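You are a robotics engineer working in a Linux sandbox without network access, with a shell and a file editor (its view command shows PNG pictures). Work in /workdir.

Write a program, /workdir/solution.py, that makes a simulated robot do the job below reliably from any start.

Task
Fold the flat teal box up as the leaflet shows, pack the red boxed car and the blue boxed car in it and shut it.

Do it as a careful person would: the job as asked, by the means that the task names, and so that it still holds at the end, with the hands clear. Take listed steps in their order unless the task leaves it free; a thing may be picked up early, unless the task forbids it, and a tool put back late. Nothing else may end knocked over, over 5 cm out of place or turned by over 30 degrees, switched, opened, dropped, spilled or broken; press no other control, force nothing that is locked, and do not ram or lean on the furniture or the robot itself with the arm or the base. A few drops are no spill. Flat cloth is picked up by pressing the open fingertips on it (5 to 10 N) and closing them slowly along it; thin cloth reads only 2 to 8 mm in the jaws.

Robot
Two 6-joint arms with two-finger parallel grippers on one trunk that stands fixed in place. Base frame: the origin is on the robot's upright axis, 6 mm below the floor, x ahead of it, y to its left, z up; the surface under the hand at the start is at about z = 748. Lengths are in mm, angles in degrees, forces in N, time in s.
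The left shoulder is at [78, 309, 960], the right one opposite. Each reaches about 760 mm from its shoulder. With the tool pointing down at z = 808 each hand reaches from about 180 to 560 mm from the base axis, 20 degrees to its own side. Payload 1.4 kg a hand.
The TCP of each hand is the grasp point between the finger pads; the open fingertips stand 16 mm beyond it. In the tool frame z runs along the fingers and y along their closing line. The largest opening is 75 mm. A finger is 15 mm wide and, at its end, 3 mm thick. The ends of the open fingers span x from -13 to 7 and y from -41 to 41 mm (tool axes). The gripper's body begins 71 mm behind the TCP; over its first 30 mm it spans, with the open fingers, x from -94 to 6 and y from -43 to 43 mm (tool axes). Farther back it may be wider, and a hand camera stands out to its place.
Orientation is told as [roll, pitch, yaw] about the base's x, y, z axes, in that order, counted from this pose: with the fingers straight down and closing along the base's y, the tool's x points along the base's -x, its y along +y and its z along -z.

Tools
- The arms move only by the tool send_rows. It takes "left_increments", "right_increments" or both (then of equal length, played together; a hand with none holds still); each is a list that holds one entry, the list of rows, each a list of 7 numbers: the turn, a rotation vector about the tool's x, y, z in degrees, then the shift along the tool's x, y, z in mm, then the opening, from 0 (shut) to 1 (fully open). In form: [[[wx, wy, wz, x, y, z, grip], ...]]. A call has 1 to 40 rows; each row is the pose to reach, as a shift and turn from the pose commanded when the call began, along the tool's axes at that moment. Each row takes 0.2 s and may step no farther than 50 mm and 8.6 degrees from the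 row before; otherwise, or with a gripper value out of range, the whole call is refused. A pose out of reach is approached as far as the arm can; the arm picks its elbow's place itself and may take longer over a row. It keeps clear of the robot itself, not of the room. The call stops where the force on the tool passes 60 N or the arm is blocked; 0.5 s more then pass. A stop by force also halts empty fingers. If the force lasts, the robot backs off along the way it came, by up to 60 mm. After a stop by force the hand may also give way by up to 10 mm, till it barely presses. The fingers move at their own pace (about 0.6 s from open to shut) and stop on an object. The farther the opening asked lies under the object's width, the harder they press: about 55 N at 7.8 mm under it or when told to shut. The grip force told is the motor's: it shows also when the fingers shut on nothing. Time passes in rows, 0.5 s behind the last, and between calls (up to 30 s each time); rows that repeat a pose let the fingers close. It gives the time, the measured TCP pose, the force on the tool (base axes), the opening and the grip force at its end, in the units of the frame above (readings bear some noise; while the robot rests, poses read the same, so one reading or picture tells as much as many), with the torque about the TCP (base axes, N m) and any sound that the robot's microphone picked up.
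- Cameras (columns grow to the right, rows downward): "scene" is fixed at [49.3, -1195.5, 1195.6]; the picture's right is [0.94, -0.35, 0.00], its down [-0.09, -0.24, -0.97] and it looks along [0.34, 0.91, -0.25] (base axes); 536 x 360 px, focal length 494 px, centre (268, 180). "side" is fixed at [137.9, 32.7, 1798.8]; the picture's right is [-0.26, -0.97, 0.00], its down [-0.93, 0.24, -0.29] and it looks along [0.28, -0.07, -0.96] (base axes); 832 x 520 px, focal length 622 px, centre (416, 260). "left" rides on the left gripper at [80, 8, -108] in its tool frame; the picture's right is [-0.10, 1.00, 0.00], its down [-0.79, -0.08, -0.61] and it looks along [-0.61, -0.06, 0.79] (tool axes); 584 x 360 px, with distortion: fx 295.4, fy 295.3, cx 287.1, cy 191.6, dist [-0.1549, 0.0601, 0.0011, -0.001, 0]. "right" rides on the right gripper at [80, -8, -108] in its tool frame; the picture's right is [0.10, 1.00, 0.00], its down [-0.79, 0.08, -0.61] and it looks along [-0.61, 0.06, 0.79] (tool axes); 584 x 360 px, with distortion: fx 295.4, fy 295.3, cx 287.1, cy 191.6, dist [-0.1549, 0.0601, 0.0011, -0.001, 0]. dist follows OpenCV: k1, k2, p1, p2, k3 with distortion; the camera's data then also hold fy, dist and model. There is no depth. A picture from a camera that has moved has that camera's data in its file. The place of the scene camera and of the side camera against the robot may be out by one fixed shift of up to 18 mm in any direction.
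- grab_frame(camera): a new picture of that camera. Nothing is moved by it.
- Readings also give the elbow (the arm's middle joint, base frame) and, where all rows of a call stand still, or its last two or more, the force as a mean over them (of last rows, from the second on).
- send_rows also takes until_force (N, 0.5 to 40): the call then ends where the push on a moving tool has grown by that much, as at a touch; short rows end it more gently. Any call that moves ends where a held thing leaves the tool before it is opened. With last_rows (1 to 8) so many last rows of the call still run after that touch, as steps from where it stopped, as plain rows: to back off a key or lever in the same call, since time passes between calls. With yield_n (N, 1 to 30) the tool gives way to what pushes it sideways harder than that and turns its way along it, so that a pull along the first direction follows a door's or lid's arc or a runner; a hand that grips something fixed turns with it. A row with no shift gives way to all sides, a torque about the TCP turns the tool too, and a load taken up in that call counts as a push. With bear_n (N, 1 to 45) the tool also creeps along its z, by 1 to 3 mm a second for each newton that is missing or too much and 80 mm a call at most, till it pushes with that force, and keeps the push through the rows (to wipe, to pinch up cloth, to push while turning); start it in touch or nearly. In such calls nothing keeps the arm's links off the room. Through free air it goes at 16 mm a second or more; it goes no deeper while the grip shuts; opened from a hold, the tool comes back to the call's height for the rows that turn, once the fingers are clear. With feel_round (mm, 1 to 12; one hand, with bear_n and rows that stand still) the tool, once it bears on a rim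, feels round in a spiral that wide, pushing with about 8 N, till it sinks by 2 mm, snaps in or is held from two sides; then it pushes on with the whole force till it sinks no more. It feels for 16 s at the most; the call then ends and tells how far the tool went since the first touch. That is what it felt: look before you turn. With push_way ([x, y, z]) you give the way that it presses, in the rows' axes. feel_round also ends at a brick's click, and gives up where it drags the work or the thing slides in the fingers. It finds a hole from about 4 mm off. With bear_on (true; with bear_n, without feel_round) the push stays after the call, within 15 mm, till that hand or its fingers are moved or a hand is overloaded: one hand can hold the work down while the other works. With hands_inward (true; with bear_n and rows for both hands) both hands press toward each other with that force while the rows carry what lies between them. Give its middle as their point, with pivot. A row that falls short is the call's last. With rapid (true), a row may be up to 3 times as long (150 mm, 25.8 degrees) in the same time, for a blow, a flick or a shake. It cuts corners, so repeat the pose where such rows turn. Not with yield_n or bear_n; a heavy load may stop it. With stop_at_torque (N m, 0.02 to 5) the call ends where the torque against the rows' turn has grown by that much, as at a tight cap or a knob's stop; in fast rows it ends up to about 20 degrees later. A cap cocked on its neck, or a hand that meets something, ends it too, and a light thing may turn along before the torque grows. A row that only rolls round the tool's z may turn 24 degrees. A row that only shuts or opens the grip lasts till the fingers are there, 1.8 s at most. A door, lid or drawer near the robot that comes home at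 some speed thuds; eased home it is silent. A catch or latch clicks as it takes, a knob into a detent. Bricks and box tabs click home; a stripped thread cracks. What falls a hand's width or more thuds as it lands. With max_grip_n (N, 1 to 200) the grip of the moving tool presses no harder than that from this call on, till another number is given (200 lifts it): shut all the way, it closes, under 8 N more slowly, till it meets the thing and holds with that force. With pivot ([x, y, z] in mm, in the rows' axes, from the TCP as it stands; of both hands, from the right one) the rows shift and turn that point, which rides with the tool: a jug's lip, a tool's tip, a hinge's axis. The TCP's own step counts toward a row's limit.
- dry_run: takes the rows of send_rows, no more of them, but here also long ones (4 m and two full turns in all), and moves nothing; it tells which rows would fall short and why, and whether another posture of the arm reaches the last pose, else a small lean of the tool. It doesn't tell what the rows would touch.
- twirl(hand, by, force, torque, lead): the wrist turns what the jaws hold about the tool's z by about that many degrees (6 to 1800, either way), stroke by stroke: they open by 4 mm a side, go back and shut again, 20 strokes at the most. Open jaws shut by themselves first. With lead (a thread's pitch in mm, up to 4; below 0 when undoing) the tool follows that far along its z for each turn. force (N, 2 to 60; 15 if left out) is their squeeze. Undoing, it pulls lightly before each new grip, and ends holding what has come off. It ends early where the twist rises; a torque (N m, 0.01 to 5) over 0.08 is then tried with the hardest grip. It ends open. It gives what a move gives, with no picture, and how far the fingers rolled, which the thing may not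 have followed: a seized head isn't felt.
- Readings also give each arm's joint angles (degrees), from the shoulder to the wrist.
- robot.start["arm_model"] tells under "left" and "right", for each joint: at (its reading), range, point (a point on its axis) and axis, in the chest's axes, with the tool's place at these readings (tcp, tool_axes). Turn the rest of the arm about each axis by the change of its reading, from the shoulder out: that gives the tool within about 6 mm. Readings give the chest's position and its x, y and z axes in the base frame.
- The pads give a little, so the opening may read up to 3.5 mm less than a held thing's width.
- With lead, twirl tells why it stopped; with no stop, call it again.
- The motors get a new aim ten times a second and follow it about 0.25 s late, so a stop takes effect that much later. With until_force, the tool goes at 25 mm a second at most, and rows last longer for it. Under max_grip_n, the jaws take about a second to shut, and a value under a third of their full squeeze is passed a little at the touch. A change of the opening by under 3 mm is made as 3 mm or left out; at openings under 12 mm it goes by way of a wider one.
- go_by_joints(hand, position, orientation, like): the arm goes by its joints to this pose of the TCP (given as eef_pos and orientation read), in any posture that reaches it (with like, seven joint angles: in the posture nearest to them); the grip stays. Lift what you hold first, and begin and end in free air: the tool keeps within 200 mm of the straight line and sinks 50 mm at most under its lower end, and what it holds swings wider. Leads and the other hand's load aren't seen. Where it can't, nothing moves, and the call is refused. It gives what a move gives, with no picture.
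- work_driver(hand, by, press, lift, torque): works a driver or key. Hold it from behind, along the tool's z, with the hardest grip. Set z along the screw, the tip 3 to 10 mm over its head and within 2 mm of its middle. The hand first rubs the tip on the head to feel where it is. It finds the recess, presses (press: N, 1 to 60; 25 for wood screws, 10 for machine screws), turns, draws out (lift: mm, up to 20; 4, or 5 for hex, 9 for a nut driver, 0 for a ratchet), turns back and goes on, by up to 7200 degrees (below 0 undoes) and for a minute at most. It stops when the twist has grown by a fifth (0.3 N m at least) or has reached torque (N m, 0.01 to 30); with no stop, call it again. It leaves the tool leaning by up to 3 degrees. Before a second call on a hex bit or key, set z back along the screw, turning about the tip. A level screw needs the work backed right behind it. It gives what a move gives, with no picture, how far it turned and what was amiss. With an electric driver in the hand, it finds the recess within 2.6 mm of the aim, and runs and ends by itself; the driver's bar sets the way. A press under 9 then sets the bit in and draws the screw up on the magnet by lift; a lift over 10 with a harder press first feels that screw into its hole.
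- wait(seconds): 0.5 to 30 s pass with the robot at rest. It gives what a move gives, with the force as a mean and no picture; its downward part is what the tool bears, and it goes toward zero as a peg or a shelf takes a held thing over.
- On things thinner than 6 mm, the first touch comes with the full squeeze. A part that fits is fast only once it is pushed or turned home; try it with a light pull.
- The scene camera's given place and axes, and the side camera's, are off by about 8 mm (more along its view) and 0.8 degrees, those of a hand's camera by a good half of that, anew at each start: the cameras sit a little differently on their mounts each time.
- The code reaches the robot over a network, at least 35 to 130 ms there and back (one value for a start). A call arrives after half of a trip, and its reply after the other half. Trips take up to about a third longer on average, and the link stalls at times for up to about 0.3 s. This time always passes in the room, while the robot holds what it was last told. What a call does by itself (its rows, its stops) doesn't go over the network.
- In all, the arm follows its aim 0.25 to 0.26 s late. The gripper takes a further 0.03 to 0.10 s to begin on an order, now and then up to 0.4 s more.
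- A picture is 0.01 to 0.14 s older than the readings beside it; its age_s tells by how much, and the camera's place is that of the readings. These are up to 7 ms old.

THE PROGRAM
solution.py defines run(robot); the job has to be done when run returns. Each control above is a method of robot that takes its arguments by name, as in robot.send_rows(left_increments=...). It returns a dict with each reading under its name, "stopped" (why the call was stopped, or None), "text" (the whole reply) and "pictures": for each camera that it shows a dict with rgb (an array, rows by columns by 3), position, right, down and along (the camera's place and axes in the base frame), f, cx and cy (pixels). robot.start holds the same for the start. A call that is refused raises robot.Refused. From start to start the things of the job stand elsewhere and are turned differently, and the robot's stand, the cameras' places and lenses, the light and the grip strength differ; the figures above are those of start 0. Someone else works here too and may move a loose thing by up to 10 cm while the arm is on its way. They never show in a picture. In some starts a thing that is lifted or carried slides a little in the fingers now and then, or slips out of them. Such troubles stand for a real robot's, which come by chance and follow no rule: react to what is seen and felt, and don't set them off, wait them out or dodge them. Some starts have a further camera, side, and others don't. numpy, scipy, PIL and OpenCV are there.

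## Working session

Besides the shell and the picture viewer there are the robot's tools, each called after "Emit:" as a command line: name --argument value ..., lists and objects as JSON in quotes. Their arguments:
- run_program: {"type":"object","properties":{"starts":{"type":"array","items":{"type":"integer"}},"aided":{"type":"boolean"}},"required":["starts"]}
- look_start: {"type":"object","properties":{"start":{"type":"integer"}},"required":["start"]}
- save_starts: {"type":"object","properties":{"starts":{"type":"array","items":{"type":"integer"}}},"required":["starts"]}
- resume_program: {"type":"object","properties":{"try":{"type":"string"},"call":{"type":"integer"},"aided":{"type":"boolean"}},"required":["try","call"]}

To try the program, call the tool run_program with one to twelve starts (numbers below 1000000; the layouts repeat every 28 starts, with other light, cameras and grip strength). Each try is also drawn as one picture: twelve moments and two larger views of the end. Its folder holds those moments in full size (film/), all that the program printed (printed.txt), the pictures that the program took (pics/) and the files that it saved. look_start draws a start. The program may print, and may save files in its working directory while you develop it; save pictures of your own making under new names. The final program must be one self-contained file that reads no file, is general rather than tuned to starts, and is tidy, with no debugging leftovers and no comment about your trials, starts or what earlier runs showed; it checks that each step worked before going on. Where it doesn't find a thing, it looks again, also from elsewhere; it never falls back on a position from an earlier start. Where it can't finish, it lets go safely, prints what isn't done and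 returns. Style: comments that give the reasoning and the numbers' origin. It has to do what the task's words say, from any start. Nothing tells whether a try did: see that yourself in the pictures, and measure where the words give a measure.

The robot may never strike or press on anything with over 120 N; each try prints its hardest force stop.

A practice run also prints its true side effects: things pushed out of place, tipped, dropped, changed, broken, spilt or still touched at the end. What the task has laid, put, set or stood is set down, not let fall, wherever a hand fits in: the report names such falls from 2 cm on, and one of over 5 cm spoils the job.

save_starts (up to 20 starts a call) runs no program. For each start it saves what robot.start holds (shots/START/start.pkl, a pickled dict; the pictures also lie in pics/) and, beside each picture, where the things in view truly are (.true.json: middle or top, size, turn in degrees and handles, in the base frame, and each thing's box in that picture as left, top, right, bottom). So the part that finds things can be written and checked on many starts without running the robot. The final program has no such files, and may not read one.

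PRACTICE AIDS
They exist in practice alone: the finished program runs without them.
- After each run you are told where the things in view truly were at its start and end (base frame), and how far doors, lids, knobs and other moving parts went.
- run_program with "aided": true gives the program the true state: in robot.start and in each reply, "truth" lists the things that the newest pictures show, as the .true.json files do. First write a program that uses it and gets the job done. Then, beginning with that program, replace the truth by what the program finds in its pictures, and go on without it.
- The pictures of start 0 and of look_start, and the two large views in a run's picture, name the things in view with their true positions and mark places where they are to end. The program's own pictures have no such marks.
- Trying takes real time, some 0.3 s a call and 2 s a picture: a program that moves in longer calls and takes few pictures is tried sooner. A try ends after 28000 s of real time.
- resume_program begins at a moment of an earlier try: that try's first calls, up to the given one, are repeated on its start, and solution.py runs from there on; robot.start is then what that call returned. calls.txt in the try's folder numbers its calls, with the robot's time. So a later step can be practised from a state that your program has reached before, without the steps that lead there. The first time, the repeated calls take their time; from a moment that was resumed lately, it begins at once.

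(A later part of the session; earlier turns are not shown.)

```bash
cd /workdir && cat src/c_model.py src/d_view.py src/e_calib.py src/f_cars.py
```

```text
# --------------------------------------------------------- model of the box

CARD = 3.0


class Panel:
    """A convex piece of card, hinged on its parent along a line that lies
    `hinge` mm from the origin toward `out`.  Positive angles fold it up."""

    def __init__(self, parent, out, hinge, outline):
        self.parent, self.out, self.hinge = parent, out, hinge
        self.pivot, self.axis = out * hinge + Z * CARD / 2, np.cross(out, Z)
        self.corners = np.c_[outline, np.zeros(len(outline))]
        self.length = (self.corners @ out).max() - hinge
        self.sides = np.roll(self.corners, -1, axis=0) - self.corners
        normals = np.cross(self.sides, Z) / np.linalg.norm(self.sides, axis=1, keepdims=True)
        normals *= np.sign(normals[0] @ (self.corners[0] - self.corners.mean(0)))
        self.normals = np.vstack([normals, Z, -Z])
        self.limits = np.r_[np.sum(normals * self.corners, axis=1), CARD, 0]

    def covers(self, points):
        return np.all(points @ self.normals[:-2].T <= self.limits[:-2], axis=-1)


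def cut_pattern():
    """The blank, as measured in rectified close-ups."""
    def both(*half):
        return list(half) + [(u, -v) for u, v in half[::-1]]

    panels = {
        'floor': Panel(None, U, 0, both((69, 76.5), (-69, 76.5))),
        'front wall': Panel('floor', -U, 69, both((-69, 77.3), (-111.9, 77.3))),
        'wall top': Panel('front wall', -U, 111.9, both((-111.9, 74), (-118.8, 74))),
        'inner wall': Panel('wall top', -U, 118.8, both((-118.8, 74), (-160.3, 71.5))),
        'back wall': Panel('floor', U, 69, both((69, 76.5), (112.1, 76.5))),
        'lid': Panel('back wall', U, 112.1, both((112.1, 72.3), (240.5, 72.3))),
        'flap': Panel('lid', U, 240.5, both((240.5, 67), (276.3, 55))),
    }
    for side, s in (('left', 1), ('right', -1)):
        wall = side + ' wall'
        for name, parent, out, hinge, outline in (
                (' wall', 'floor', s * V, 76.5, [(-66.5, 76.5), (66.5, 76.5), (66.5, 120), (-66.5, 120)]),
                (' front ear', wall, -U, 65.6, [(-65.6, 80), (-65.6, 118.2), (-102, 118.2), (-121, 108), (-121, 80)]),
                (' back ear', wall, U, 65.6, [(65.6, 80), (65.6, 118), (98, 118), (116.3, 108), (116.3, 80)]),
                (' tab', 'inner wall', -U, 160.3, [(-160.3, 59.5), (-163.2, 59.5), (-163.2, 25.5), (-160.3, 25.5)]),
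                (' slot', 'floor', U, 0, [(-64.6, 24), (-59.6, 24), (-59.6, 60.3), (-64.6, 60.3)]),
                (' wing', 'lid', s * V, 71.8, [(120, 71.8), (234, 71.8), (222, 106.8), (157, 106.8),
                                               (145, 100.5), (135, 94), (126, 85.5), (121.5, 79)])):
            panels[side + name] = Panel(parent, out, hinge, np.array(outline) * (1, s))
        panels[side + ' slot'].limits[-2] += 0.05       # a slot is drawn as a patch on the floor
    return panels


def lineage(name):
    return [name] + lineage(PANELS[name].parent) if name else []


def teal_faces(name):
    """Both faces and the creases are teal; cut edges show the brown flutes."""
    panel = PANELS[name]
    beside = panel.corners + panel.sides / 2 + panel.normals[:-2]
    creases = np.any([other.covers(beside) for other in PANELS.values()], axis=0)
    return np.r_[creases, True, True] & ('slot' not in name)


def edge_samples(pitch=4):
    """Panel number, place and direction of points along every edge."""
    samples = [(k, corner + side * t + Z * z, side / norm(side))
               for k, panel in enumerate(PANELS.values())
               for corner, side in zip(panel.corners, panel.sides)
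               for t in np.linspace(0, 1, int(norm(side) / pitch) + 2)[1:-1]
               for z in (0, CARD)]
    return map(np.array, zip(*samples))


PANELS = cut_pattern()
NAMES = list(PANELS)
TEAL_FACES = [teal_faces(name) for name in NAMES]
TURNS_WITH = np.array([[hinge in lineage(name) for hinge in NAMES] for name in NAMES])
EDGE_PANEL, EDGE_POINT, EDGE_WAY = edge_samples()
# Points on the backs of the shut fingers, from their tips, in the tool's axes.
SHUT_FINGERS = np.array([(x, s * np.interp(z, (0, 16, 36, 56), (2.2, 5, 11, 19)), -z)
                         for z in range(0, 60, 2) for s in (-1, 1)
                         for x in np.linspace(-np.interp(z, (0, 51, 68), (5, 55, 94)), 5.5, 8)])


class Shape:
    """The panels in the box frame, at given crease angles."""

    def __init__(self, angles):
        self.places = {None: (np.eye(3), NOTHING)}
        for name, panel in PANELS.items():
            R, t = self.places[panel.parent]
            folded = R @ turn(panel.axis * angles.get(name, 0))
            self.places[name] = folded, t + (R - folded) @ panel.pivot
        self.R, self.t = (np.array([self.places[name][k] for name in NAMES]) for k in (0, 1))

    def spot(self, name, reach, along, z):
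        """The point of a panel `reach` from its crease and `along` that crease,
        z above its outer face; and the way in which folding moves it."""
        panel, (R, t) = PANELS[name], self.places[name]
        return R @ (panel.out * (panel.hinge + reach) + abs(panel.axis) * along + Z * z) + t, R[:, 2]

    def touch(self, name, reach, along, R):
        """Like spot, for the tips of shut fingers that just touch the outer face."""
        panel, (point, normal) = PANELS[name], self.spot(name, reach, along, 0)
        fingers = SHUT_FINGERS @ R.T @ self.places[name][0]
        over = panel.covers(fingers + panel.out * (panel.hinge + reach) + abs(panel.axis) * along)
        return point - normal * fingers[over, 2].max(), normal

    def cast(self, eye, points):
        """Whether the rays from the eye through the points first meet teal."""
        teal, depth = np.zeros(len(points), bool), np.full(len(points), np.inf)
        for panel, faces, R, t in zip(PANELS.values(), TEAL_FACES, self.R, self.t):
            normals = panel.normals @ R.T
            rate = normals @ (points - eye).T + 1e-9
            cross = (panel.limits - normals @ (eye - t))[:, None] / rate
            entries = np.where(rate < 0, cross, 0)
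            entry = entries.max(0)
            hit = (entry < np.where(rate > 0, cross, np.inf).min(0)) & (entry < depth)
            teal[hit], depth[hit] = faces[entries[:, hit].argmax(0)], entry[hit]
        return teal

    def edges(self, eye, width, wanted):
        """The wanted edge samples that the eye sees between teal and something
        else, both at least `width` radians wide: their numbers, places and
        directions, and the way from the teal side to the other."""
        points = np.einsum('nij,nj->ni', self.R[EDGE_PANEL], EDGE_POINT) + self.t[EDGE_PANEL]
        index = np.flatnonzero(wanted(points))
        points, ways = points[index], np.einsum('nij,nj->ni', self.R[EDGE_PANEL[index]], EDGE_WAY[index])
        distance = np.linalg.norm(points - eye, axis=1)
        across = np.cross(ways, points - eye)
        across /= np.linalg.norm(across, axis=1, keepdims=True)
        offsets = np.array([-width * distance, -0.2 + 0 * distance, 0.2 + 0 * distance, width * distance])
        teal = self.cast(eye, (points + offsets[..., None] * across).reshape(-1, 3)).reshape(4, -1)
        keep = (teal[0] == teal[1]) & (teal[1] != teal[2]) & (teal[2] == teal[3])
        across[teal[2]] *= -1
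        return index[keep], points[keep], ways[keep], across[keep]


# ----------------------------------------------------------- seeing the box

Fit = namedtuple('Fit', 'frame angles axes origin covariance found share seen')
# Outline of a finger: z, x of its back, its thickness (tool frame).
FINGER = ((17, -7, 3), (-20, -42, 12), (-58, -94, 29))
# How far a fit may stray from the expected tilts, yaw (degrees) and x, y, z.
CALIBRATED = vec(.3, .3, 4, 12, 12, 1.2)
UNCALIBRATED = vec(10, 10, 10, 60, 60, 60)


class View:
    """A hand camera's picture, with the camera's place at that moment."""

    def __init__(self, arm, picture):
        self.arm, self.q, self.lens = arm, arm.q, picture
        self.locate()
        self.rgb = picture['rgb'].astype(np.float32)
        r, g, b = np.moveaxis(cv2.GaussianBlur(self.rgb, (0, 0), 0.6), 2, 0)
        self.cyan = (g + b) / 2 - r
        # +1 on teal in any light; -1 on wood, grey and the blue car.
        teal = (self.cyan - 2.5 * np.maximum(b - 1.3 * g, 0)) / (r + g + b + 30)
        # Slits and far cut edges are too thin to lose the colour: they count by their dip.
        around = cv2.morphologyEx(self.cyan, cv2.MORPH_CLOSE, np.ones((7, 7)))
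        dip = (around - self.cyan) / (abs(around) + 12)
        self.teal = np.maximum(np.minimum((teal - 0.055) / 0.045, 1) - 4 * np.maximum(dip - 0.15, 0), -1)
        self.free = self.not_robot()

    def locate(self):
        """Work out the camera's place with the arm's present calibration."""
        (p, R, _, _), (place, axes) = self.arm.chain(self.q + self.arm.offset(self.q)), self.arm.mount()
        self.eye, self.axes, self.tip = p + R @ place, R @ axes, p + TIP * R[:, 2]

    def in_lens(self, points):
        """Pixels of points in the camera's frame; far off for those out of view."""
        k1, k2, p1, p2, _ = self.lens['dist']
        depth = np.maximum(points[..., 2], 1e-3)
        x, y = points[..., 0] / depth, points[..., 1] / depth
        rr = np.minimum(x * x + y * y, 3)
        x, y = np.clip(x, -9, 9), np.clip(y, -9, 9)
        radial = 1 + rr * (k1 + k2 * rr) + 2 * (p1 * y + p2 * x)
        return np.stack([self.lens['f'] * (x * radial + p2 * rr) + self.lens['cx'] - 0.5,
                         self.lens['fy'] * (y * radial + p1 * rr) + self.lens['cy'] - 0.5], axis=-1)

    def pixels(self, points):
        return self.in_lens((points - self.eye) @ self.axes)

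    @staticmethod
    def lookup(image, pixels):
        column, row = np.moveaxis(np.rint(pixels).astype(int), -1, 0)
        return image[row.clip(0, image.shape[0] - 1), column.clip(0, image.shape[1] - 1)]

    def not_robot(self):
        free = np.zeros(self.teal.shape, np.uint8)
        free[1:300, 1:-1] = 1               # the gripper's body fills the rows below
        for arm in self.arm.link.arms:
            p, R, joints, _ = arm.chain(arm.q + arm.offset(arm.q))
            for s in (-1, 1):
                finger = np.array([(x, s * (arm.width / 2 + y), z) for z, back, thick in FINGER
                                   for x in (back, 7) for y in (0, thick)]) @ R.T + p
                if ((finger - self.eye) @ self.axes[:, 2]).min() > 30:
                    cv2.fillConvexPoly(free, cv2.convexHull(self.pixels(finger).astype(np.int32)), 0)
            balls = [(p + R @ vec(x, 0, z), radius) for x, z, radius in HAND_BALLS]
            balls += [(centre, 40) for centre in np.linspace(joints[2], joints[3], 6)]
            for centre, radius in balls if arm is not self.arm else ():
                depth = (centre - self.eye) @ self.axes[:, 2]
                if depth > radius:
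                    cv2.circle(free, self.pixels(centre).astype(int).tolist(),
                               int(1.15 * radius * self.lens['f'] / depth), 0, -1)
        return cv2.erode(free, np.ones((9, 9), np.uint8)) > 0

    def normals(self, points, ways, across):
        pixels = self.pixels(points)
        normals = (self.pixels(points + ways) - pixels)[:, ::-1] * (1, -1)
        normals *= np.sum(normals * (self.pixels(points + across) - pixels), axis=1, keepdims=True)
        return pixels, normals / (np.linalg.norm(normals, axis=1, keepdims=True) + 1e-12)

    @staticmethod
    def drops(image, pixels, normals, offsets):
        """By how much the image falls over 2 px, at offsets along the normals."""
        at = pixels[:, None] + normals[:, None] * offsets[..., None]
        before, after = (map_coordinates(image, np.moveaxis(at + s * normals[:, None], 2, 0)[::-1],
                                         order=1, mode='nearest') for s in (-1, 1))
        return before - after

    def find_edges(self, pixels, normals, reach):
        """Offsets along the normals to where the teal ends, and which were found."""
        offsets = np.arange(-reach, reach + 0.1, 0.5)
        drops = self.drops(self.teal, pixels, normals, offsets)
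        drops *= self.lookup(self.free, pixels[:, None] + normals[:, None] * offsets[:, None])
        best = np.argmax(drops * np.exp(-0.5 * (offsets / reach) ** 2), axis=1)
        # The unscaled colour difference tells the exact place: blur doesn't shift it.
        near = offsets[best, None] + np.arange(-2, 2.1, 0.5)
        weights = self.drops(self.cyan, pixels, normals, near)
        weights = np.maximum(weights - 0.6 * weights.max(1, keepdims=True), 1e-6)
        return np.sum(weights * near, 1) / weights.sum(1), drops[np.arange(len(best)), best] > 0.6

    def match(self, shape, axes, origin, reach, panels=True):
        """The model's edges in view, and where the picture has them."""
        index, points, ways, across = shape.edges(
            (self.eye - origin) @ axes, 1.7 / self.lens['f'],
            lambda points: panels & self.lookup(self.free, self.pixels(points @ axes.T + origin)))
        points = points @ axes.T + origin
        pixels, normals = self.normals(points, ways @ axes.T, across @ axes.T)
        return (index, points, pixels, normals) + self.find_edges(pixels, normals, reach)

    def search(self, frame, angles, reach, swing, step):
        """The frame within `reach` and `swing` that has most teal just inside
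        the box's outline and least just outside, with that score."""
        eye, margin = frame.from_base(self.eye), 1.1 * step
        _, points, _, across = Shape(angles).edges(eye, margin / norm(eye), lambda points: points[:, 0] < np.inf)
        every = len(points) // 90 + 1
        probes = np.array([points - margin * across, points + margin * across])[:, ::every]
        grid = np.arange(-reach, reach + 0.1, step)
        shifts = np.array([(x, y, 0) for x in grid for y in grid])
        teal, best = cv2.GaussianBlur(self.teal, (0, 0), 1.5) * self.free, []
        for yaw in np.linspace(-swing, swing, 2 * int(swing / step * 2) + 1):
            turned = Frame(frame.origin, frame.yaw + yaw)
            inside, outside = self.lookup(teal, self.pixels(turned.to_base(probes)[:, None] + shifts[:, None]))
            # An outline across plain card or plain table counts against a place.
            scores = (np.sum(inside - outside - 0.6 * abs(inside * outside), axis=1)
                      - np.linalg.norm(shifts, axis=1) / step / 3 - abs(yaw) / step)
            best.append((scores.max(), Frame(frame.origin + shifts[scores.argmax()], turned.yaw)))
        return max(best, key=lambda b: b[0])

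    def scan(self, fit, name, low, high):
        """The angle of one crease at which most edges are where they should be."""
        k = NAMES.index(name)
        panels = (TURNS_WITH[:, k] | TURNS_WITH[k])[EDGE_PANEL]

        def score(angle):
            offsets, found = self.match(Shape({**fit.angles, name: angle}), fit.axes, fit.origin, 4, panels)[4:]
            return np.sum(found * np.exp(-0.5 * (offsets / 2) ** 2) - 0.35) - 0.01 * abs(angle - fit.angles[name])

        return max(np.arange(low, high + 1, 4.0), key=score)

    def fit(self, frame, angles, spread=CALIBRATED, play=None, reaches=(10, 6, 4, 2.5, 2.5), skip=()):
        """Refine the box's pose and crease angles on the edges.  `play` tells by
        how much each crease may have changed; panels in `skip` are left out.
        The pose turns about the fingertip, where it has to be right."""
        spread = np.r_[spread, [(play or {}).get(name, 0.01) for name in NAMES]]
        panels = ~TURNS_WITH[:, [NAMES.index(name) for name in skip]].any(1)[EDGE_PANEL]
        x = np.zeros(len(spread))

        def state():
            R = turn(x[:3])
            return (R @ frame.axes, self.tip + R @ (frame.origin - self.tip) + x[3:6],
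                    {name: angles.get(name, 0) + change for name, change in zip(NAMES, x[6:])})

        for reach in reaches:
            axes, origin, now = state()
            shape = Shape(now)
            index, points, pixels, normals, offsets, found = self.match(shape, axes, origin, reach, panels)
            # Pixels that an edge shifts per mm that its point moves, then per unknown.
            rate = np.array([np.sum((self.pixels(points + e) - pixels) * normals, 1) for e in np.eye(3)]).T
            J = [np.radians(np.cross(points - self.tip, rate)), rate]
            for k, panel in enumerate(PANELS.values()):
                pivot = axes @ (shape.R[k] @ panel.pivot + shape.t[k]) + origin
                J.append(np.radians(np.cross(points - pivot, rate) @ axes @ shape.R[k] @ panel.axis)
                         * TURNS_WITH[EDGE_PANEL[index], k])
            J, change = np.column_stack(J), np.zeros(len(x))
            for scale in (1, 0.5, 0.25, 0.25):
                # Neighbouring samples share their errors: each counts as good to 2 px.
                weights = found / (1 + ((offsets - J @ change) / (scale * reach)) ** 2) / 2 ** 2
                covariance = np.linalg.inv((J.T * weights) @ J + np.diag(spread ** -2))
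                change = covariance @ ((J.T * weights) @ offsets - x / spread ** 2)
            x += change
        good = found & (abs(offsets - J @ change) < 1.3)
        axes, origin, now = state()
        yaw = frame.yaw + x[2]
        level = Frame(self.tip - turn(Z * yaw) @ axes.T @ (self.tip - origin), yaw)
        seen = {name: (np.sum(good[EDGE_PANEL[index] == k]), np.sum(EDGE_PANEL[index] == k))
                for k, name in enumerate(NAMES)}
        return Fit(level, now, axes, origin, covariance, good.sum(), good.sum() / max(len(good), 1), seen)


# -------------------------------------------------------------- calibration

def finger_outline(s):
    """Corners of the end of a fully open finger; the first is its very tip."""
    return np.array([(x, s * (38.2 + y), z)
                     for z, front, back, thick in ((16, 4, -3, 2.2), (0, 4.5, -20, 5), (-12, 5, -32, 8.5))
                     for x in (front, back) for y in (0, thick)])


def find_fingertips(views):
    """Pairs of a fingertip and its pixel.  Over many views the fingers stay
    dark and grey, while what lies behind them averages bright and coloured."""
    view = views[0]
    image = np.mean([abs(v.cyan) + 0.3 * np.minimum(v.rgb.max(2), 130) for v in views], axis=0)
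    place, axes = view.arm.mount(0 * ERROR_SPREAD)
    tips, reach = [], 32
    for s in (-1, 1):
        pixels = view.in_lens((finger_outline(s) - place) @ axes)
        left, top = pixels[0].astype(int) - (22, 10)
        finger = np.ones((34 * 8, 44 * 8), np.float32)
        cv2.fillConvexPoly(finger, cv2.convexHull(((pixels - (left, top) + 0.5) * 8).astype(np.int32)), 0)
        scores = cv2.matchTemplate(image[top - reach:top + 34 + reach, left - reach:left + 44 + reach],
                                   cv2.resize(finger, (44, 34), interpolation=cv2.INTER_AREA), cv2.TM_CCOEFF_NORMED)
        _, score, _, at = cv2.minMaxLoc(cv2.resize(scores, None, fx=8, fy=8, interpolation=cv2.INTER_CUBIC))
        DEV.tips.append(score)  #dev
        if score > 0.8:
            tips.append((finger_outline(s)[0], pixels[0] + (np.array(at) + 0.5) / 8 - 0.5 - reach))
    return tips


def calibrate(arms, surveys):
    """Set the arms' errors so that all (view, fit) pairs of a survey see the
    blank in one level frame.  Returns the last survey's frame and how many
    standard deviations each of its views is off."""
    sights = []
    for k, survey in enumerate(surveys):
        for view, fit in survey:
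            # Play in the joints adds 0.15 degrees and 0.6 mm to a fit's own doubt.
            doubt = fit.covariance[:6, :6] + np.diag(vec(.15, .15, .15, .6, .6, .6) ** 2)
            sights.append((k, view, fit, view.arm.error_terms(view.q), np.linalg.inv(np.linalg.cholesky(doubt))))
    views = {arm: [sight[1] for sight in sights if sight[1].arm is arm] for arm in arms}
    tips = {arm: find_fingertips(views[arm]) for arm in arms}
    guesses = [survey[-1][1].frame for survey in surveys]

    def unpack(x):
        errors, height, shifts = np.split(x, [2 * len(ERROR_SPREAD), 2 * len(ERROR_SPREAD) + 1])
        return (dict(zip(arms, errors.reshape(2, -1) * ERROR_SPREAD)),
                [Frame(np.r_[guess.origin[:2] + shift[:2], guesses[0].origin[2] + height], guess.yaw + shift[2])
                 for guess, shift in zip(guesses, shifts.reshape(-1, 3))])

    def misfits(x):
        errors, frames = unpack(x)
        mounts = {arm: arm.mount(errors[arm]) for arm in arms}
        result = []
        for k, view, fit, terms, whiten in sights:
            p, R = view.arm.chain(view.q + (errors[view.arm][:18].reshape(3, 6) * terms).sum(0))[:2]
            place, axes = mounts[view.arm]
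            change = R @ axes @ view.axes.T
            result.append(whiten @ np.r_[rotvec(change @ fit.axes @ frames[k].axes.T),
                                         p + R @ place + change @ (view.tip - view.eye)
                                         - frames[k].to_base((view.tip - fit.origin) @ fit.axes)])
        for arm, (place, axes) in mounts.items():
            result += [(views[arm][0].in_lens((tip - place) @ axes) - pixel) / 0.3 for tip, pixel in tips[arm]]
        return result + [x[:2 * len(ERROR_SPREAD)]]

    x = np.r_[np.concatenate([arm.errors / ERROR_SPREAD for arm in arms]), np.zeros(1 + 3 * len(surveys))]
    for _ in range(3):
        now = np.concatenate(misfits(x))
        J = np.array([np.concatenate(misfits(x + 0.01 * e)) - now for e in np.eye(len(x))]).T / 0.01
        x -= np.linalg.lstsq(J, now, rcond=None)[0]
    errors, frames = unpack(x)
    for arm in arms:
        arm.recalibrate(errors[arm])
    return frames[-1], [norm(m) for m, sight in zip(misfits(x), sights) if sight[0] == len(surveys) - 1]


# ---------------------------------------------------------- seeing the cars

Car = namedtuple('Car', 'place yaw length score')
CAR_LENGTH, CAR_HEIGHT = 86, 28             # middle of the sizes; the width is 0.42 of the length
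# Points along the four sides of a carton, in lengths, with their outward normals.
CAR_RIM = np.array([(a, s * 0.21, 0, s) for s in (-1, 1) for a in np.linspace(-0.43, 0.43, 6)]
                   + [(s * 0.5, a, s, 0) for s in (-1, 1) for a in np.linspace(-0.16, 0.16, 6)])


def car_tint(view, colour):
    """High on the carton, also under glare; low on the wood and its shadows."""
    r, g, b = np.moveaxis(cv2.GaussianBlur(view.rgb, (0, 0), 0.7), 2, 0)
    if colour == 'red':
        return (r - g - 1.2 * np.maximum(g - b, 0)) / (r + g + 150)
    return (b - np.maximum(g, r - 40)) / (b + g + 40)


def car_scores(tints, places, yaw, length, margin):
    """How well a carton shows at each of the places, from 0 to 1."""
    axes = turn(Z * yaw)[:, :2]
    rim, out = places[:, None] + length * CAR_RIM[:, :2] @ axes.T, CAR_RIM[:, 2:] @ axes.T
    top = places[:, None] + Z * CAR_HEIGHT + np.outer((-.46, .46, -.37, .37), length * axes[:, 0])
    total = weight = 0
    for view, tint in tints.items():
        # The outline runs along the foot of the sides in view and the top of the others.
        outline = rim + Z * CAR_HEIGHT * (np.sum((view.eye - rim) * out, axis=2, keepdims=True) < 0)
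        pixels = view.pixels(np.hstack([outline - margin * out, outline + 1.5 * margin * out, top]))
        inside, outside, ends, panel = np.split(
            map_coordinates(tint, np.moveaxis(pixels, -1, 0)[::-1], order=1), [24, 48, 50], axis=1)
        free = view.lookup(view.free, pixels)
        sides = (np.tanh((inside - outside) / 0.1) * free[:, :24]).reshape(-1, 4, 6).mean(2)
        # The top has a white panel between coloured ends.
        printed = (np.tanh((ends - panel) / 0.1) * free[:, 50:]).mean(1)
        total = total + np.c_[sides, printed]
        weight = weight + np.c_[free[:, :24].reshape(-1, 4, 6).mean(2), free[:, 50:].mean(1)]
    marks = np.sort(total / np.maximum(weight, 1), axis=1)
    return marks @ vec(.3, .25, .2, .15, .1)         # the weak marks tell a carton from a mat's corner


def find_car(views, colour, near, reach):
    """The likeliest carton of that colour within `reach` of `near`, at its height."""
    def grid(centre, half, step):
        steps = np.arange(-half, half + 0.1, step)
        return centre + np.array([(x, y, 0) for x in steps for y in steps])

    tints, places = {view: car_tint(view, colour) for view in views}, grid(near, reach, 5)
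    places = places[np.any([view.lookup(cv2.dilate(tint, np.ones((35, 35))) * view.free > 0.07,
                                        view.pixels(places + Z * CAR_HEIGHT / 2))
                            for view, tint in tints.items()], axis=0)]
    best = Car(near, 0, CAR_LENGTH, 0)
    if len(places) == 0:
        return best
    yaws = np.arange(0, 180, 10)
    scores = np.array([car_scores(tints, places, yaw, CAR_LENGTH, 3.5) for yaw in yaws])
    for _ in range(3):
        k, at = np.unravel_index(scores.argmax(), scores.shape)
        fine = grid(places[at], 6, 1.5)
        for yaw in yaws[k] + np.arange(-7.5, 8, 2.5):
            for length in CAR_LENGTH + vec(-7, -3.5, 0, 3.5, 7):
                found = car_scores(tints, fine, yaw, length, 1.5)
                if found.max() > best.score:
                    best = Car(fine[found.argmax()], yaw, length, found.max())
        scores[:, np.linalg.norm(places - places[at], axis=1) < 12] = -1
    return best
```

```bash
cd /workdir && cat src/g_bench.py src/h_move.py
```

```text
# ------------------------------------------------- keeping track of the work

# Views of the left hand, mirrored for the right: x and y looked at, the
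# camera's heading, lean and its heading, distance.  The first is for parking.
SURVEY = ((430, 225, 160, 15, 160, 380), (430, 50, 135, 15, 135, 390),
          (430, 30, 85, 12, 110, 360), (420, 0, 185, 18, 125, 340))
CAR_VIEWS = ((470, 200, 175, 12, 170, 310), (320, 190, 100, 5, 60, 330), (340, 290, 150, -8, 150, 340))


def expect(condition, complaint):
    if not condition:
        raise Trouble(complaint)


class Bench:
    """What is known of the box and the cars, and the looks that keep it true."""

    def __init__(self, robot):
        self.link = Link(robot)
        self.arms = self.left, self.right = self.link.arms
        self.frame = Frame(vec(390, 0, 740), 0.0)       # the first search starts here
        self.angles = dict.fromkeys(NAMES, 0.0)
        self.unsure = {}                                # creases worked since last seen: their range
        self.place = None                               # where the box should be: x, y, yaw
        self.cars = {}

    def other(self, arm):
        return self.right if arm is self.left else self.left

    def on_table(self, x, y, yaw=0):
        return Frame(vec(x, y, self.frame.origin[2]), yaw)

    def viewpoint(self, arm, x, y, camera, lean, toward, distance):
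        R = tool(arm.sign * camera, lean, arm.sign * toward)
        # This line of sight runs through the part of the picture that the hand leaves free.
        eye = self.on_table(x, arm.sign * y).origin - R @ vec(-.38, 0, .925) * distance
        return Pose(eye - R @ vec(80, 0, -108), R, OPEN, np.zeros(6))

    def view_from(self, arm, viewpoint):
        arm.travel(self.viewpoint(arm, *viewpoint))
        arm.trim()
        return View(arm, self.link.picture(arm))

    def park(self, *arms):
        self.link.travel({arm: self.viewpoint(arm, *SURVEY[0]) for arm in arms}, rest=0, grip=200)

    def survey(self):
        """Find the flat blank and the cars, and calibrate the arms on the blank."""
        self.park(*self.arms)
        views, sights = [], []
        for arm in self.arms:
            views += [self.view_from(arm, viewpoint) for viewpoint in SURVEY]
            self.park(arm)
        for view in views:
            frames = [view.search(self.on_table(390, 0, yaw), {}, 200, 30, 12) for yaw in range(-120, 181, 60)]
            fit = view.fit(max(frames, key=lambda f: f[0])[1], {}, UNCALIBRATED,
                           reaches=(24, 16, 12, 8, 5, 2.5, 2.5))
            DEV.look(self, view, fit, 'survey')  #dev
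            if fit.share > 0.8 and fit.found > 100:
                sights.append((view, fit))
        expect(all(sum(view.arm is arm for view, _ in sights) >= 3 for arm in self.arms), 'the blank is not in sight')
        self.frame, misfits = calibrate(self.arms, [sights])
        DEV.say('misfits', np.round(misfits, 1))  #dev
        expect(max(misfits) < 4, 'the blank moved while it was looked at')
        for view in views:
            view.locate()
        self.cars = {colour: find_car(views, colour, self.on_table(400, 180 * arm.sign).origin, 280)
                     for colour, arm in zip(('red', 'blue'), self.arms)}
        DEV.anchor(self)  #dev

    # The box

    def fit_box(self, view, frame):
        angles = dict(self.angles)
        play = {name: 3 if abs(angle) > 5 or name in self.unsure else 0.7 for name, angle in angles.items()}
        fit = view.fit(frame, angles, play=play, skip=self.unsure)
        for name in filter(self.unsure.get, NAMES):
            angles[name] = fit.angles[name] = view.scan(fit, name, *self.unsure[name])
        if self.unsure:
            fit = view.fit(self.on_table(*fit.frame.origin[:2], fit.frame.yaw), angles, play=play,
                           reaches=(5, 3.5, 2.5, 2.5))
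        return fit

    def look(self, arm):
        """Bring the box's place and its creases up to date from this hand's camera."""
        def merit(fit):
            return fit.found * fit.share

        view = View(arm, self.link.picture(arm))
        fit = max((self.fit_box(view, frame) for frame in
                   (self.frame, view.search(self.frame, self.angles, 32, 8, 4)[1])), key=merit)
        if fit.share < 0.7:
            wide = view.search(self.frame, self.angles, 126, 42, 7)[1]
            fit = max(fit, self.fit_box(view, view.search(wide, self.angles, 20, 8, 4)[1]), key=merit)
        DEV.look(self, view, fit, 'look')  #dev
        expect(fit.share > 0.55 and fit.found > 30, 'the box does not look as it should')
        arm.frame, self.frame = fit.frame, self.on_table(*fit.frame.origin[:2], fit.frame.yaw)
        for name, doubt in zip(NAMES, np.sqrt(np.diag(fit.covariance))[6:]):
            if doubt < 2.6 and (self.unsure.pop(name, None) or self.angles[name]):
                self.angles[name] = fit.angles[name]

    def worked(self, name, peak):
        """Card that was bent to `peak` springs back to a good half of it."""
        self.angles[name] = max(self.angles[name], 0.58 * (peak - 14))
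        self.unsure[name] = (-40 if 'ear' in name else 0, min(peak, 120))

    def is_at(self, place, slack=1):
        return (norm(self.frame.origin[:2] - place[:2]) < 16 * slack
                and abs(wrap(self.frame.yaw - place[2])) < 5 * slack)

    def hover(self, arm, point, R, gap=OPEN):
        """Go to a point above the work, look, and set the jaws."""
        arm.frame = self.frame
        self.link.travel({arm: arm.at(point, R, OPEN)}, rest=2, grip=200)
        arm.trim()
        self.look(arm)
        if self.place and not self.is_at(self.place, 2.5):
            raise Moved('the box has left its place')
        arm.go(arm.at(point, R, OPEN), arm.at(point, R, gap))

    # The cars

    def arm_for(self, colour):
        return self.left if colour == 'red' else self.right

    def seek_car(self, colour):
        """Look for a car from more and more places, on its own side first."""
        for arm in sorted(self.arms, key=lambda arm: arm is not self.arm_for(colour)):
            views = []
            for viewpoint in CAR_VIEWS + SURVEY[1:3]:
                views.append(self.view_from(arm, viewpoint))
                self.cars[colour] = find_car(views, colour, self.on_table(400, 180 * arm.sign).origin, 280)
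                DEV.car(self, views, colour)  #dev
                if self.cars[colour].score > 0.48:
                    break
            self.park(arm)
            if self.cars[colour].score > 0.4:
                return
        raise Trouble(f'the {colour} car is not in sight')


# ------------------------------------------------ moving the box and the cars

# Places of the box (x, y, yaw) where both arms reach the creases of a stage.
FOR_SIDES, FOR_FRONT, FOR_BACK = (334, 0, 0), (398, 22, -49), (325, 60, -66)
# Where the cars wait (x, y, the camera's heading), clear of the box in all three.
WAITING = {'red': (492, 215, 180), 'blue': (250, -252, 270)}
CAR_GRIP = 9                                # N: holds a carton without denting it
SIDE_WALLS = 'right wall', 'left wall'
FRONT_HOLD = vec(-65.5, 25, 20), tool(270, 15, 90)


def wall_hold(angle, name='right wall', along=35, lean=10, camera=180):
    """Fingertips low on a side wall that stands at `angle`."""
    point = Shape({name: angle}).spot(name, 14, along, CARD / 2)[0]
    return point, turn(PANELS[name].axis * (angle - 90)) @ tool(camera, lean)


def tipped(hold, edge, angle):
    """The hold when the tray is tipped about its floor's edge at u = `edge`."""
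    R = turn(V * np.copysign(angle, edge))
    return U * edge + R @ (hold[0] - U * edge), R @ hold[1]


def on_car(place, height, camera, pitch=0, cant=0, opening=0):
    """Pose with the fingertips at `height` on both sides of a car.  The pads
    widen away from the camera, so their middle lies 6 mm from the tips."""
    R = tool(camera, np.hypot(pitch, cant), camera + atan(cant, pitch))
    return Pose(place + Z * height + heading(camera) * 6 - TIP * R[:, 2], R, opening, np.zeros(6))


class Mover(Bench):
    def between(self, start, place, t):
        """The box's frame part of the way to a place.  It stays near the robot
        for as long as it can, since the leaflet stands close behind the lid."""
        x, y = place[:2] - start.origin[:2]
        return Frame(start.origin + vec(t * x - t * (1 - t) * abs(x), t * y, 0),
                     start.yaw + t * wrap(place[2] - start.yaw))

    def drag(self, x, y):
        """Slide the flat blank with fingertips, which grip it just better than the table does."""
        shift = (x, y) - self.frame.origin[:2]
        way = np.r_[shift * 110 / max(110, norm(shift)), 0] @ self.frame.axes
        spot = (self.frame.from_base(self.on_table(385, 0).origin) - way / 2).clip(-60, 60) + Z * CARD
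        arm = self.left if self.frame.to_base(spot + way / 2)[1] > 0 else self.right
        camera = 130 * arm.sign - self.frame.yaw
        R, press = tool(camera, 10, camera), -Z * 8
        self.hover(arm, spot + Z * 85, R)
        arm.go(arm.at(spot + Z * 8, R, OPEN), step=15)
        arm.go(arm.at(spot, R, OPEN), arm.at(spot, R, OPEN, force=press),
               arm.at(spot + way, R, OPEN, force=press + 3 * way / max(norm(way), 10)), step=7, rest=1)
        self.frame = Frame(self.frame.to_base(0.85 * way), self.frame.yaw)
        arm.go(arm.at(spot + way, R, OPEN), arm.at(spot + way + Z * 100, R, OPEN), rest=1)
        self.look(arm)
        DEV.note('dragged')  #dev
        self.park(arm)

    def pinch(self, arm, hold, thickness):
        """Take hold of a standing wall."""
        point, R = hold
        self.hover(arm, point - R[:, 2] * 70, R, 32)
        arm.go(arm.at(point, R, 32), step=12)
        expect(arm.tip()[2] < point[2] + 9, 'the fingers did not get down over the wall')
        arm.jaws(0, grip=48, rest=3)
        DEV.note('pinched', arm)  #dev
        expect(abs(arm.width - thickness) < 1 + thickness / 4, 'the wall is not between the fingers')

    def carry(self, arm, hold, place):
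        """Slide the box by the wall that is held."""
        start, poses = arm.frame, []
        for t in sweep(0, 1, 0.2):
            arm.frame = self.between(start, place, t)
            poses.append(arm.at(*hold))
        self.place, self.frame = place, self.on_table(*place)
        arm.go(*poses, step=8, swing=3, rest=2, loaded=True)
        DEV.note('carried', arm)  #dev

    def unpinch(self, arm, hold):
        point, R = hold
        arm.go(arm.at(point, R))
        arm.jaws(24)
        arm.go(arm.at(point - R[:, 2] * 65, R, 24), step=20)

    def wall_holds(self, place):
        """Holds by which an arm gets the box to a place or part of the way, the best first."""
        walls = [name for name in SIDE_WALLS if self.angles[name] > 48]
        for t, lean, along, name, camera, arm in product((1, 0.75, 0.5, 0.25), (0, 12, -12, 22, -22), (0, 35, -35),
                                                         walls, (180, 0), self.arms):
            point, R = hold = wall_hold(self.angles[name], name, along, lean, camera)
            poses = []
            for part in (0, t / 2, t):
                arm.frame = self.between(self.frame, place, part)
                poses += [arm.at(point, R), arm.at(point - R[:, 2] * 70, R)]
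            if arm.can_reach(*poses, elbow=40):
                yield arm, hold, (*arm.frame.origin[:2], arm.frame.yaw)

    def bring(self, place):
        """Move the box to a place by one of its side walls."""
        for _ in range(5):
            if self.is_at(place):
                self.place = place
                return
            self.place = None
            self.park(*self.arms)
            arm, hold, goal = next(self.wall_holds(place), (None,) * 3)
            expect(arm, 'no wall is within reach')
            DEV.say('bring', arm.name, hold[0], np.round(goal))  #dev
            self.pinch(arm, hold, 2.2)
            self.carry(arm, hold, goal)
            self.unpinch(arm, hold)
            arm.jaws(OPEN, rest=2)
            self.look(arm)
            self.park(arm)
        raise Trouble('the box does not get to its place')

    def grasp(self, arm, place, yaw):
        """The most upright grasp of a car within reach: camera, pitch, cant."""
        home = atan(*(arm.points[0] - place)[1::-1]) % 360
        for lean in sorted(range(-32, 41, 8), key=abs):
            for camera in sorted((yaw % 360, (yaw + 180) % 360), key=lambda c: abs(c - home)):
                grasp = camera, lean * cos(home - camera), np.clip(lean * sin(home - camera), -14, 14)
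                if arm.can_reach(on_car(place, 5, *grasp), on_car(place, 70, *grasp)):
                    return grasp
        raise Trouble('a car is out of reach')

    def pick_car(self, arm, colour):
        """Grip a car and raise it just off the table."""
        for _ in range(4):
            car = self.cars[colour]
            grasp = self.grasp(arm, car.place, car.yaw)
            arm.travel(on_car(car.place, 70, *grasp, OPEN), rest=2)
            arm.trim()
            views = [View(arm, self.link.picture(arm))]
            seen = self.cars[colour] = find_car(views, colour, car.place, 110)
            DEV.car(self, views, colour)  #dev
            if seen.score < 0.4:
                raise Moved(f'the {colour} car is not where it was')
            if norm(seen.place - car.place) < 15 and abs(wrap(seen.yaw - car.yaw, 180)) < 12:
                break
        grasp = (grasp[0] + wrap(seen.yaw - grasp[0], 180),) + grasp[1:]
        arm.go(on_car(seen.place, 55, *grasp, 66), on_car(seen.place, 8, *grasp, 66), step=12, rest=1)
        expect(norm(arm.pose()[0] - arm.aim.p) < 10, f'the fingers did not get down beside the {colour} car')
        arm.jaws(0, grip=CAR_GRIP, rest=2)
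        DEV.note(f'gripped {colour} {np.round(grasp)}', arm)  #dev
        expect(20 < arm.width < 46, f'the {colour} car is not between the fingers')
        arm.go(on_car(seen.place, 19, *grasp), step=6, loaded=True)
        return grasp[:2]

    def carry_car(self, arm, colour, stops, pitch=0):
        """Carry it by way of (place, height of its underside, camera) stops."""
        try:
            arm.go(*(on_car(place, 8 + height, camera, pitch) for place, height, camera in stops),
                   step=14, swing=6, rest=1, loaded=True)
        finally:
            self.cars[colour] = self.cars[colour]._replace(
                place=self.on_table(*arm.pose()[0][:2]).origin, score=0)
        if arm.width < 20:
            raise Slipped(f'the {colour} car has left the fingers')

    def set_car_down(self, arm, colour, place, camera, pitch=0):
        # Aiming low makes up for the arm's friction, so the car stands before it is let go.
        arm.go(on_car(place, 4, camera, pitch), step=7, rest=2, loaded=True)
        DEV.note(f'set {colour} {arm.pose()[0] - arm.aim.p}', arm)  #dev
        expect(arm.pose()[0][2] < arm.aim.p[2] + 13, f'the {colour} car does not get down')
        opening = arm.width + 12
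        arm.go(on_car(place, 7, camera, pitch), on_car(place, 7, camera, pitch, 0, opening))
        arm.go(on_car(place, 75, camera, pitch, 0, opening), step=15, grip=200)
        self.cars[colour] = self.cars[colour]._replace(place=place, yaw=camera, score=1)

    def put_aside(self, colour):
        """Move a car to its waiting place, unless the blank still lies there."""
        x, y, camera = WAITING[colour]
        goal = self.on_table(x, y, camera)
        outline = self.frame.from_base(goal.to_base(np.c_[CAR_RIM[:, :2] * (105, 170), 0 * CAR_RIM[:, 0]]))
        if any(panel.covers(outline).any() for panel in PANELS.values()):
            return
        if self.cars[colour].score < 0.4:
            self.seek_car(colour)
        if norm(self.cars[colour].place - goal.origin) < 10 and abs(wrap(self.cars[colour].yaw - camera, 180)) < 20:
            return
        arm = self.arm_for(colour)
        first, pitch = self.pick_car(arm, colour)
        start = self.cars[colour].place
        # The way bends toward the middle of the table, where nothing else stands.
        middle = (start + 2 * goal.origin) / 3 - V * arm.sign * min(30, 0.1 * norm(start - goal.origin))
        self.carry_car(arm, colour, [(middle, 11, camera), (goal.origin, 11, camera)], pitch)
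        self.set_car_down(arm, colour, goal.origin, camera, pitch)
        self.park(arm)

    def pack(self, colour):
        """Set a car in its half of the tray.  It goes low as far as it can."""
        arm = self.arm_for(colour)
        if self.cars[colour].score < 0.4:
            self.seek_car(colour)
        first, pitch = self.pick_car(arm, colour)
        goal = self.frame.to_base((2, 30 * arm.sign, CARD))
        if arm is self.left:
            beside, camera = self.frame.to_base((0, 125, 0)), (self.frame.yaw + 180) % 360
            before = camera
        else:                               # between the lid and the robot's body
            beside, camera, before = self.frame.to_base((100, -130, 0)), self.frame.yaw % 360, 264
        self.carry_car(arm, colour, [((self.cars[colour].place + beside) / 2, 11, (first + before) / 2),
                                     (beside, 11, before), (beside, 55, before),
                                     ((beside + goal) / 2, 54, before), (goal, 52, camera), (goal, 15, camera)], pitch)
        self.set_car_down(arm, colour, goal, camera, pitch)
```

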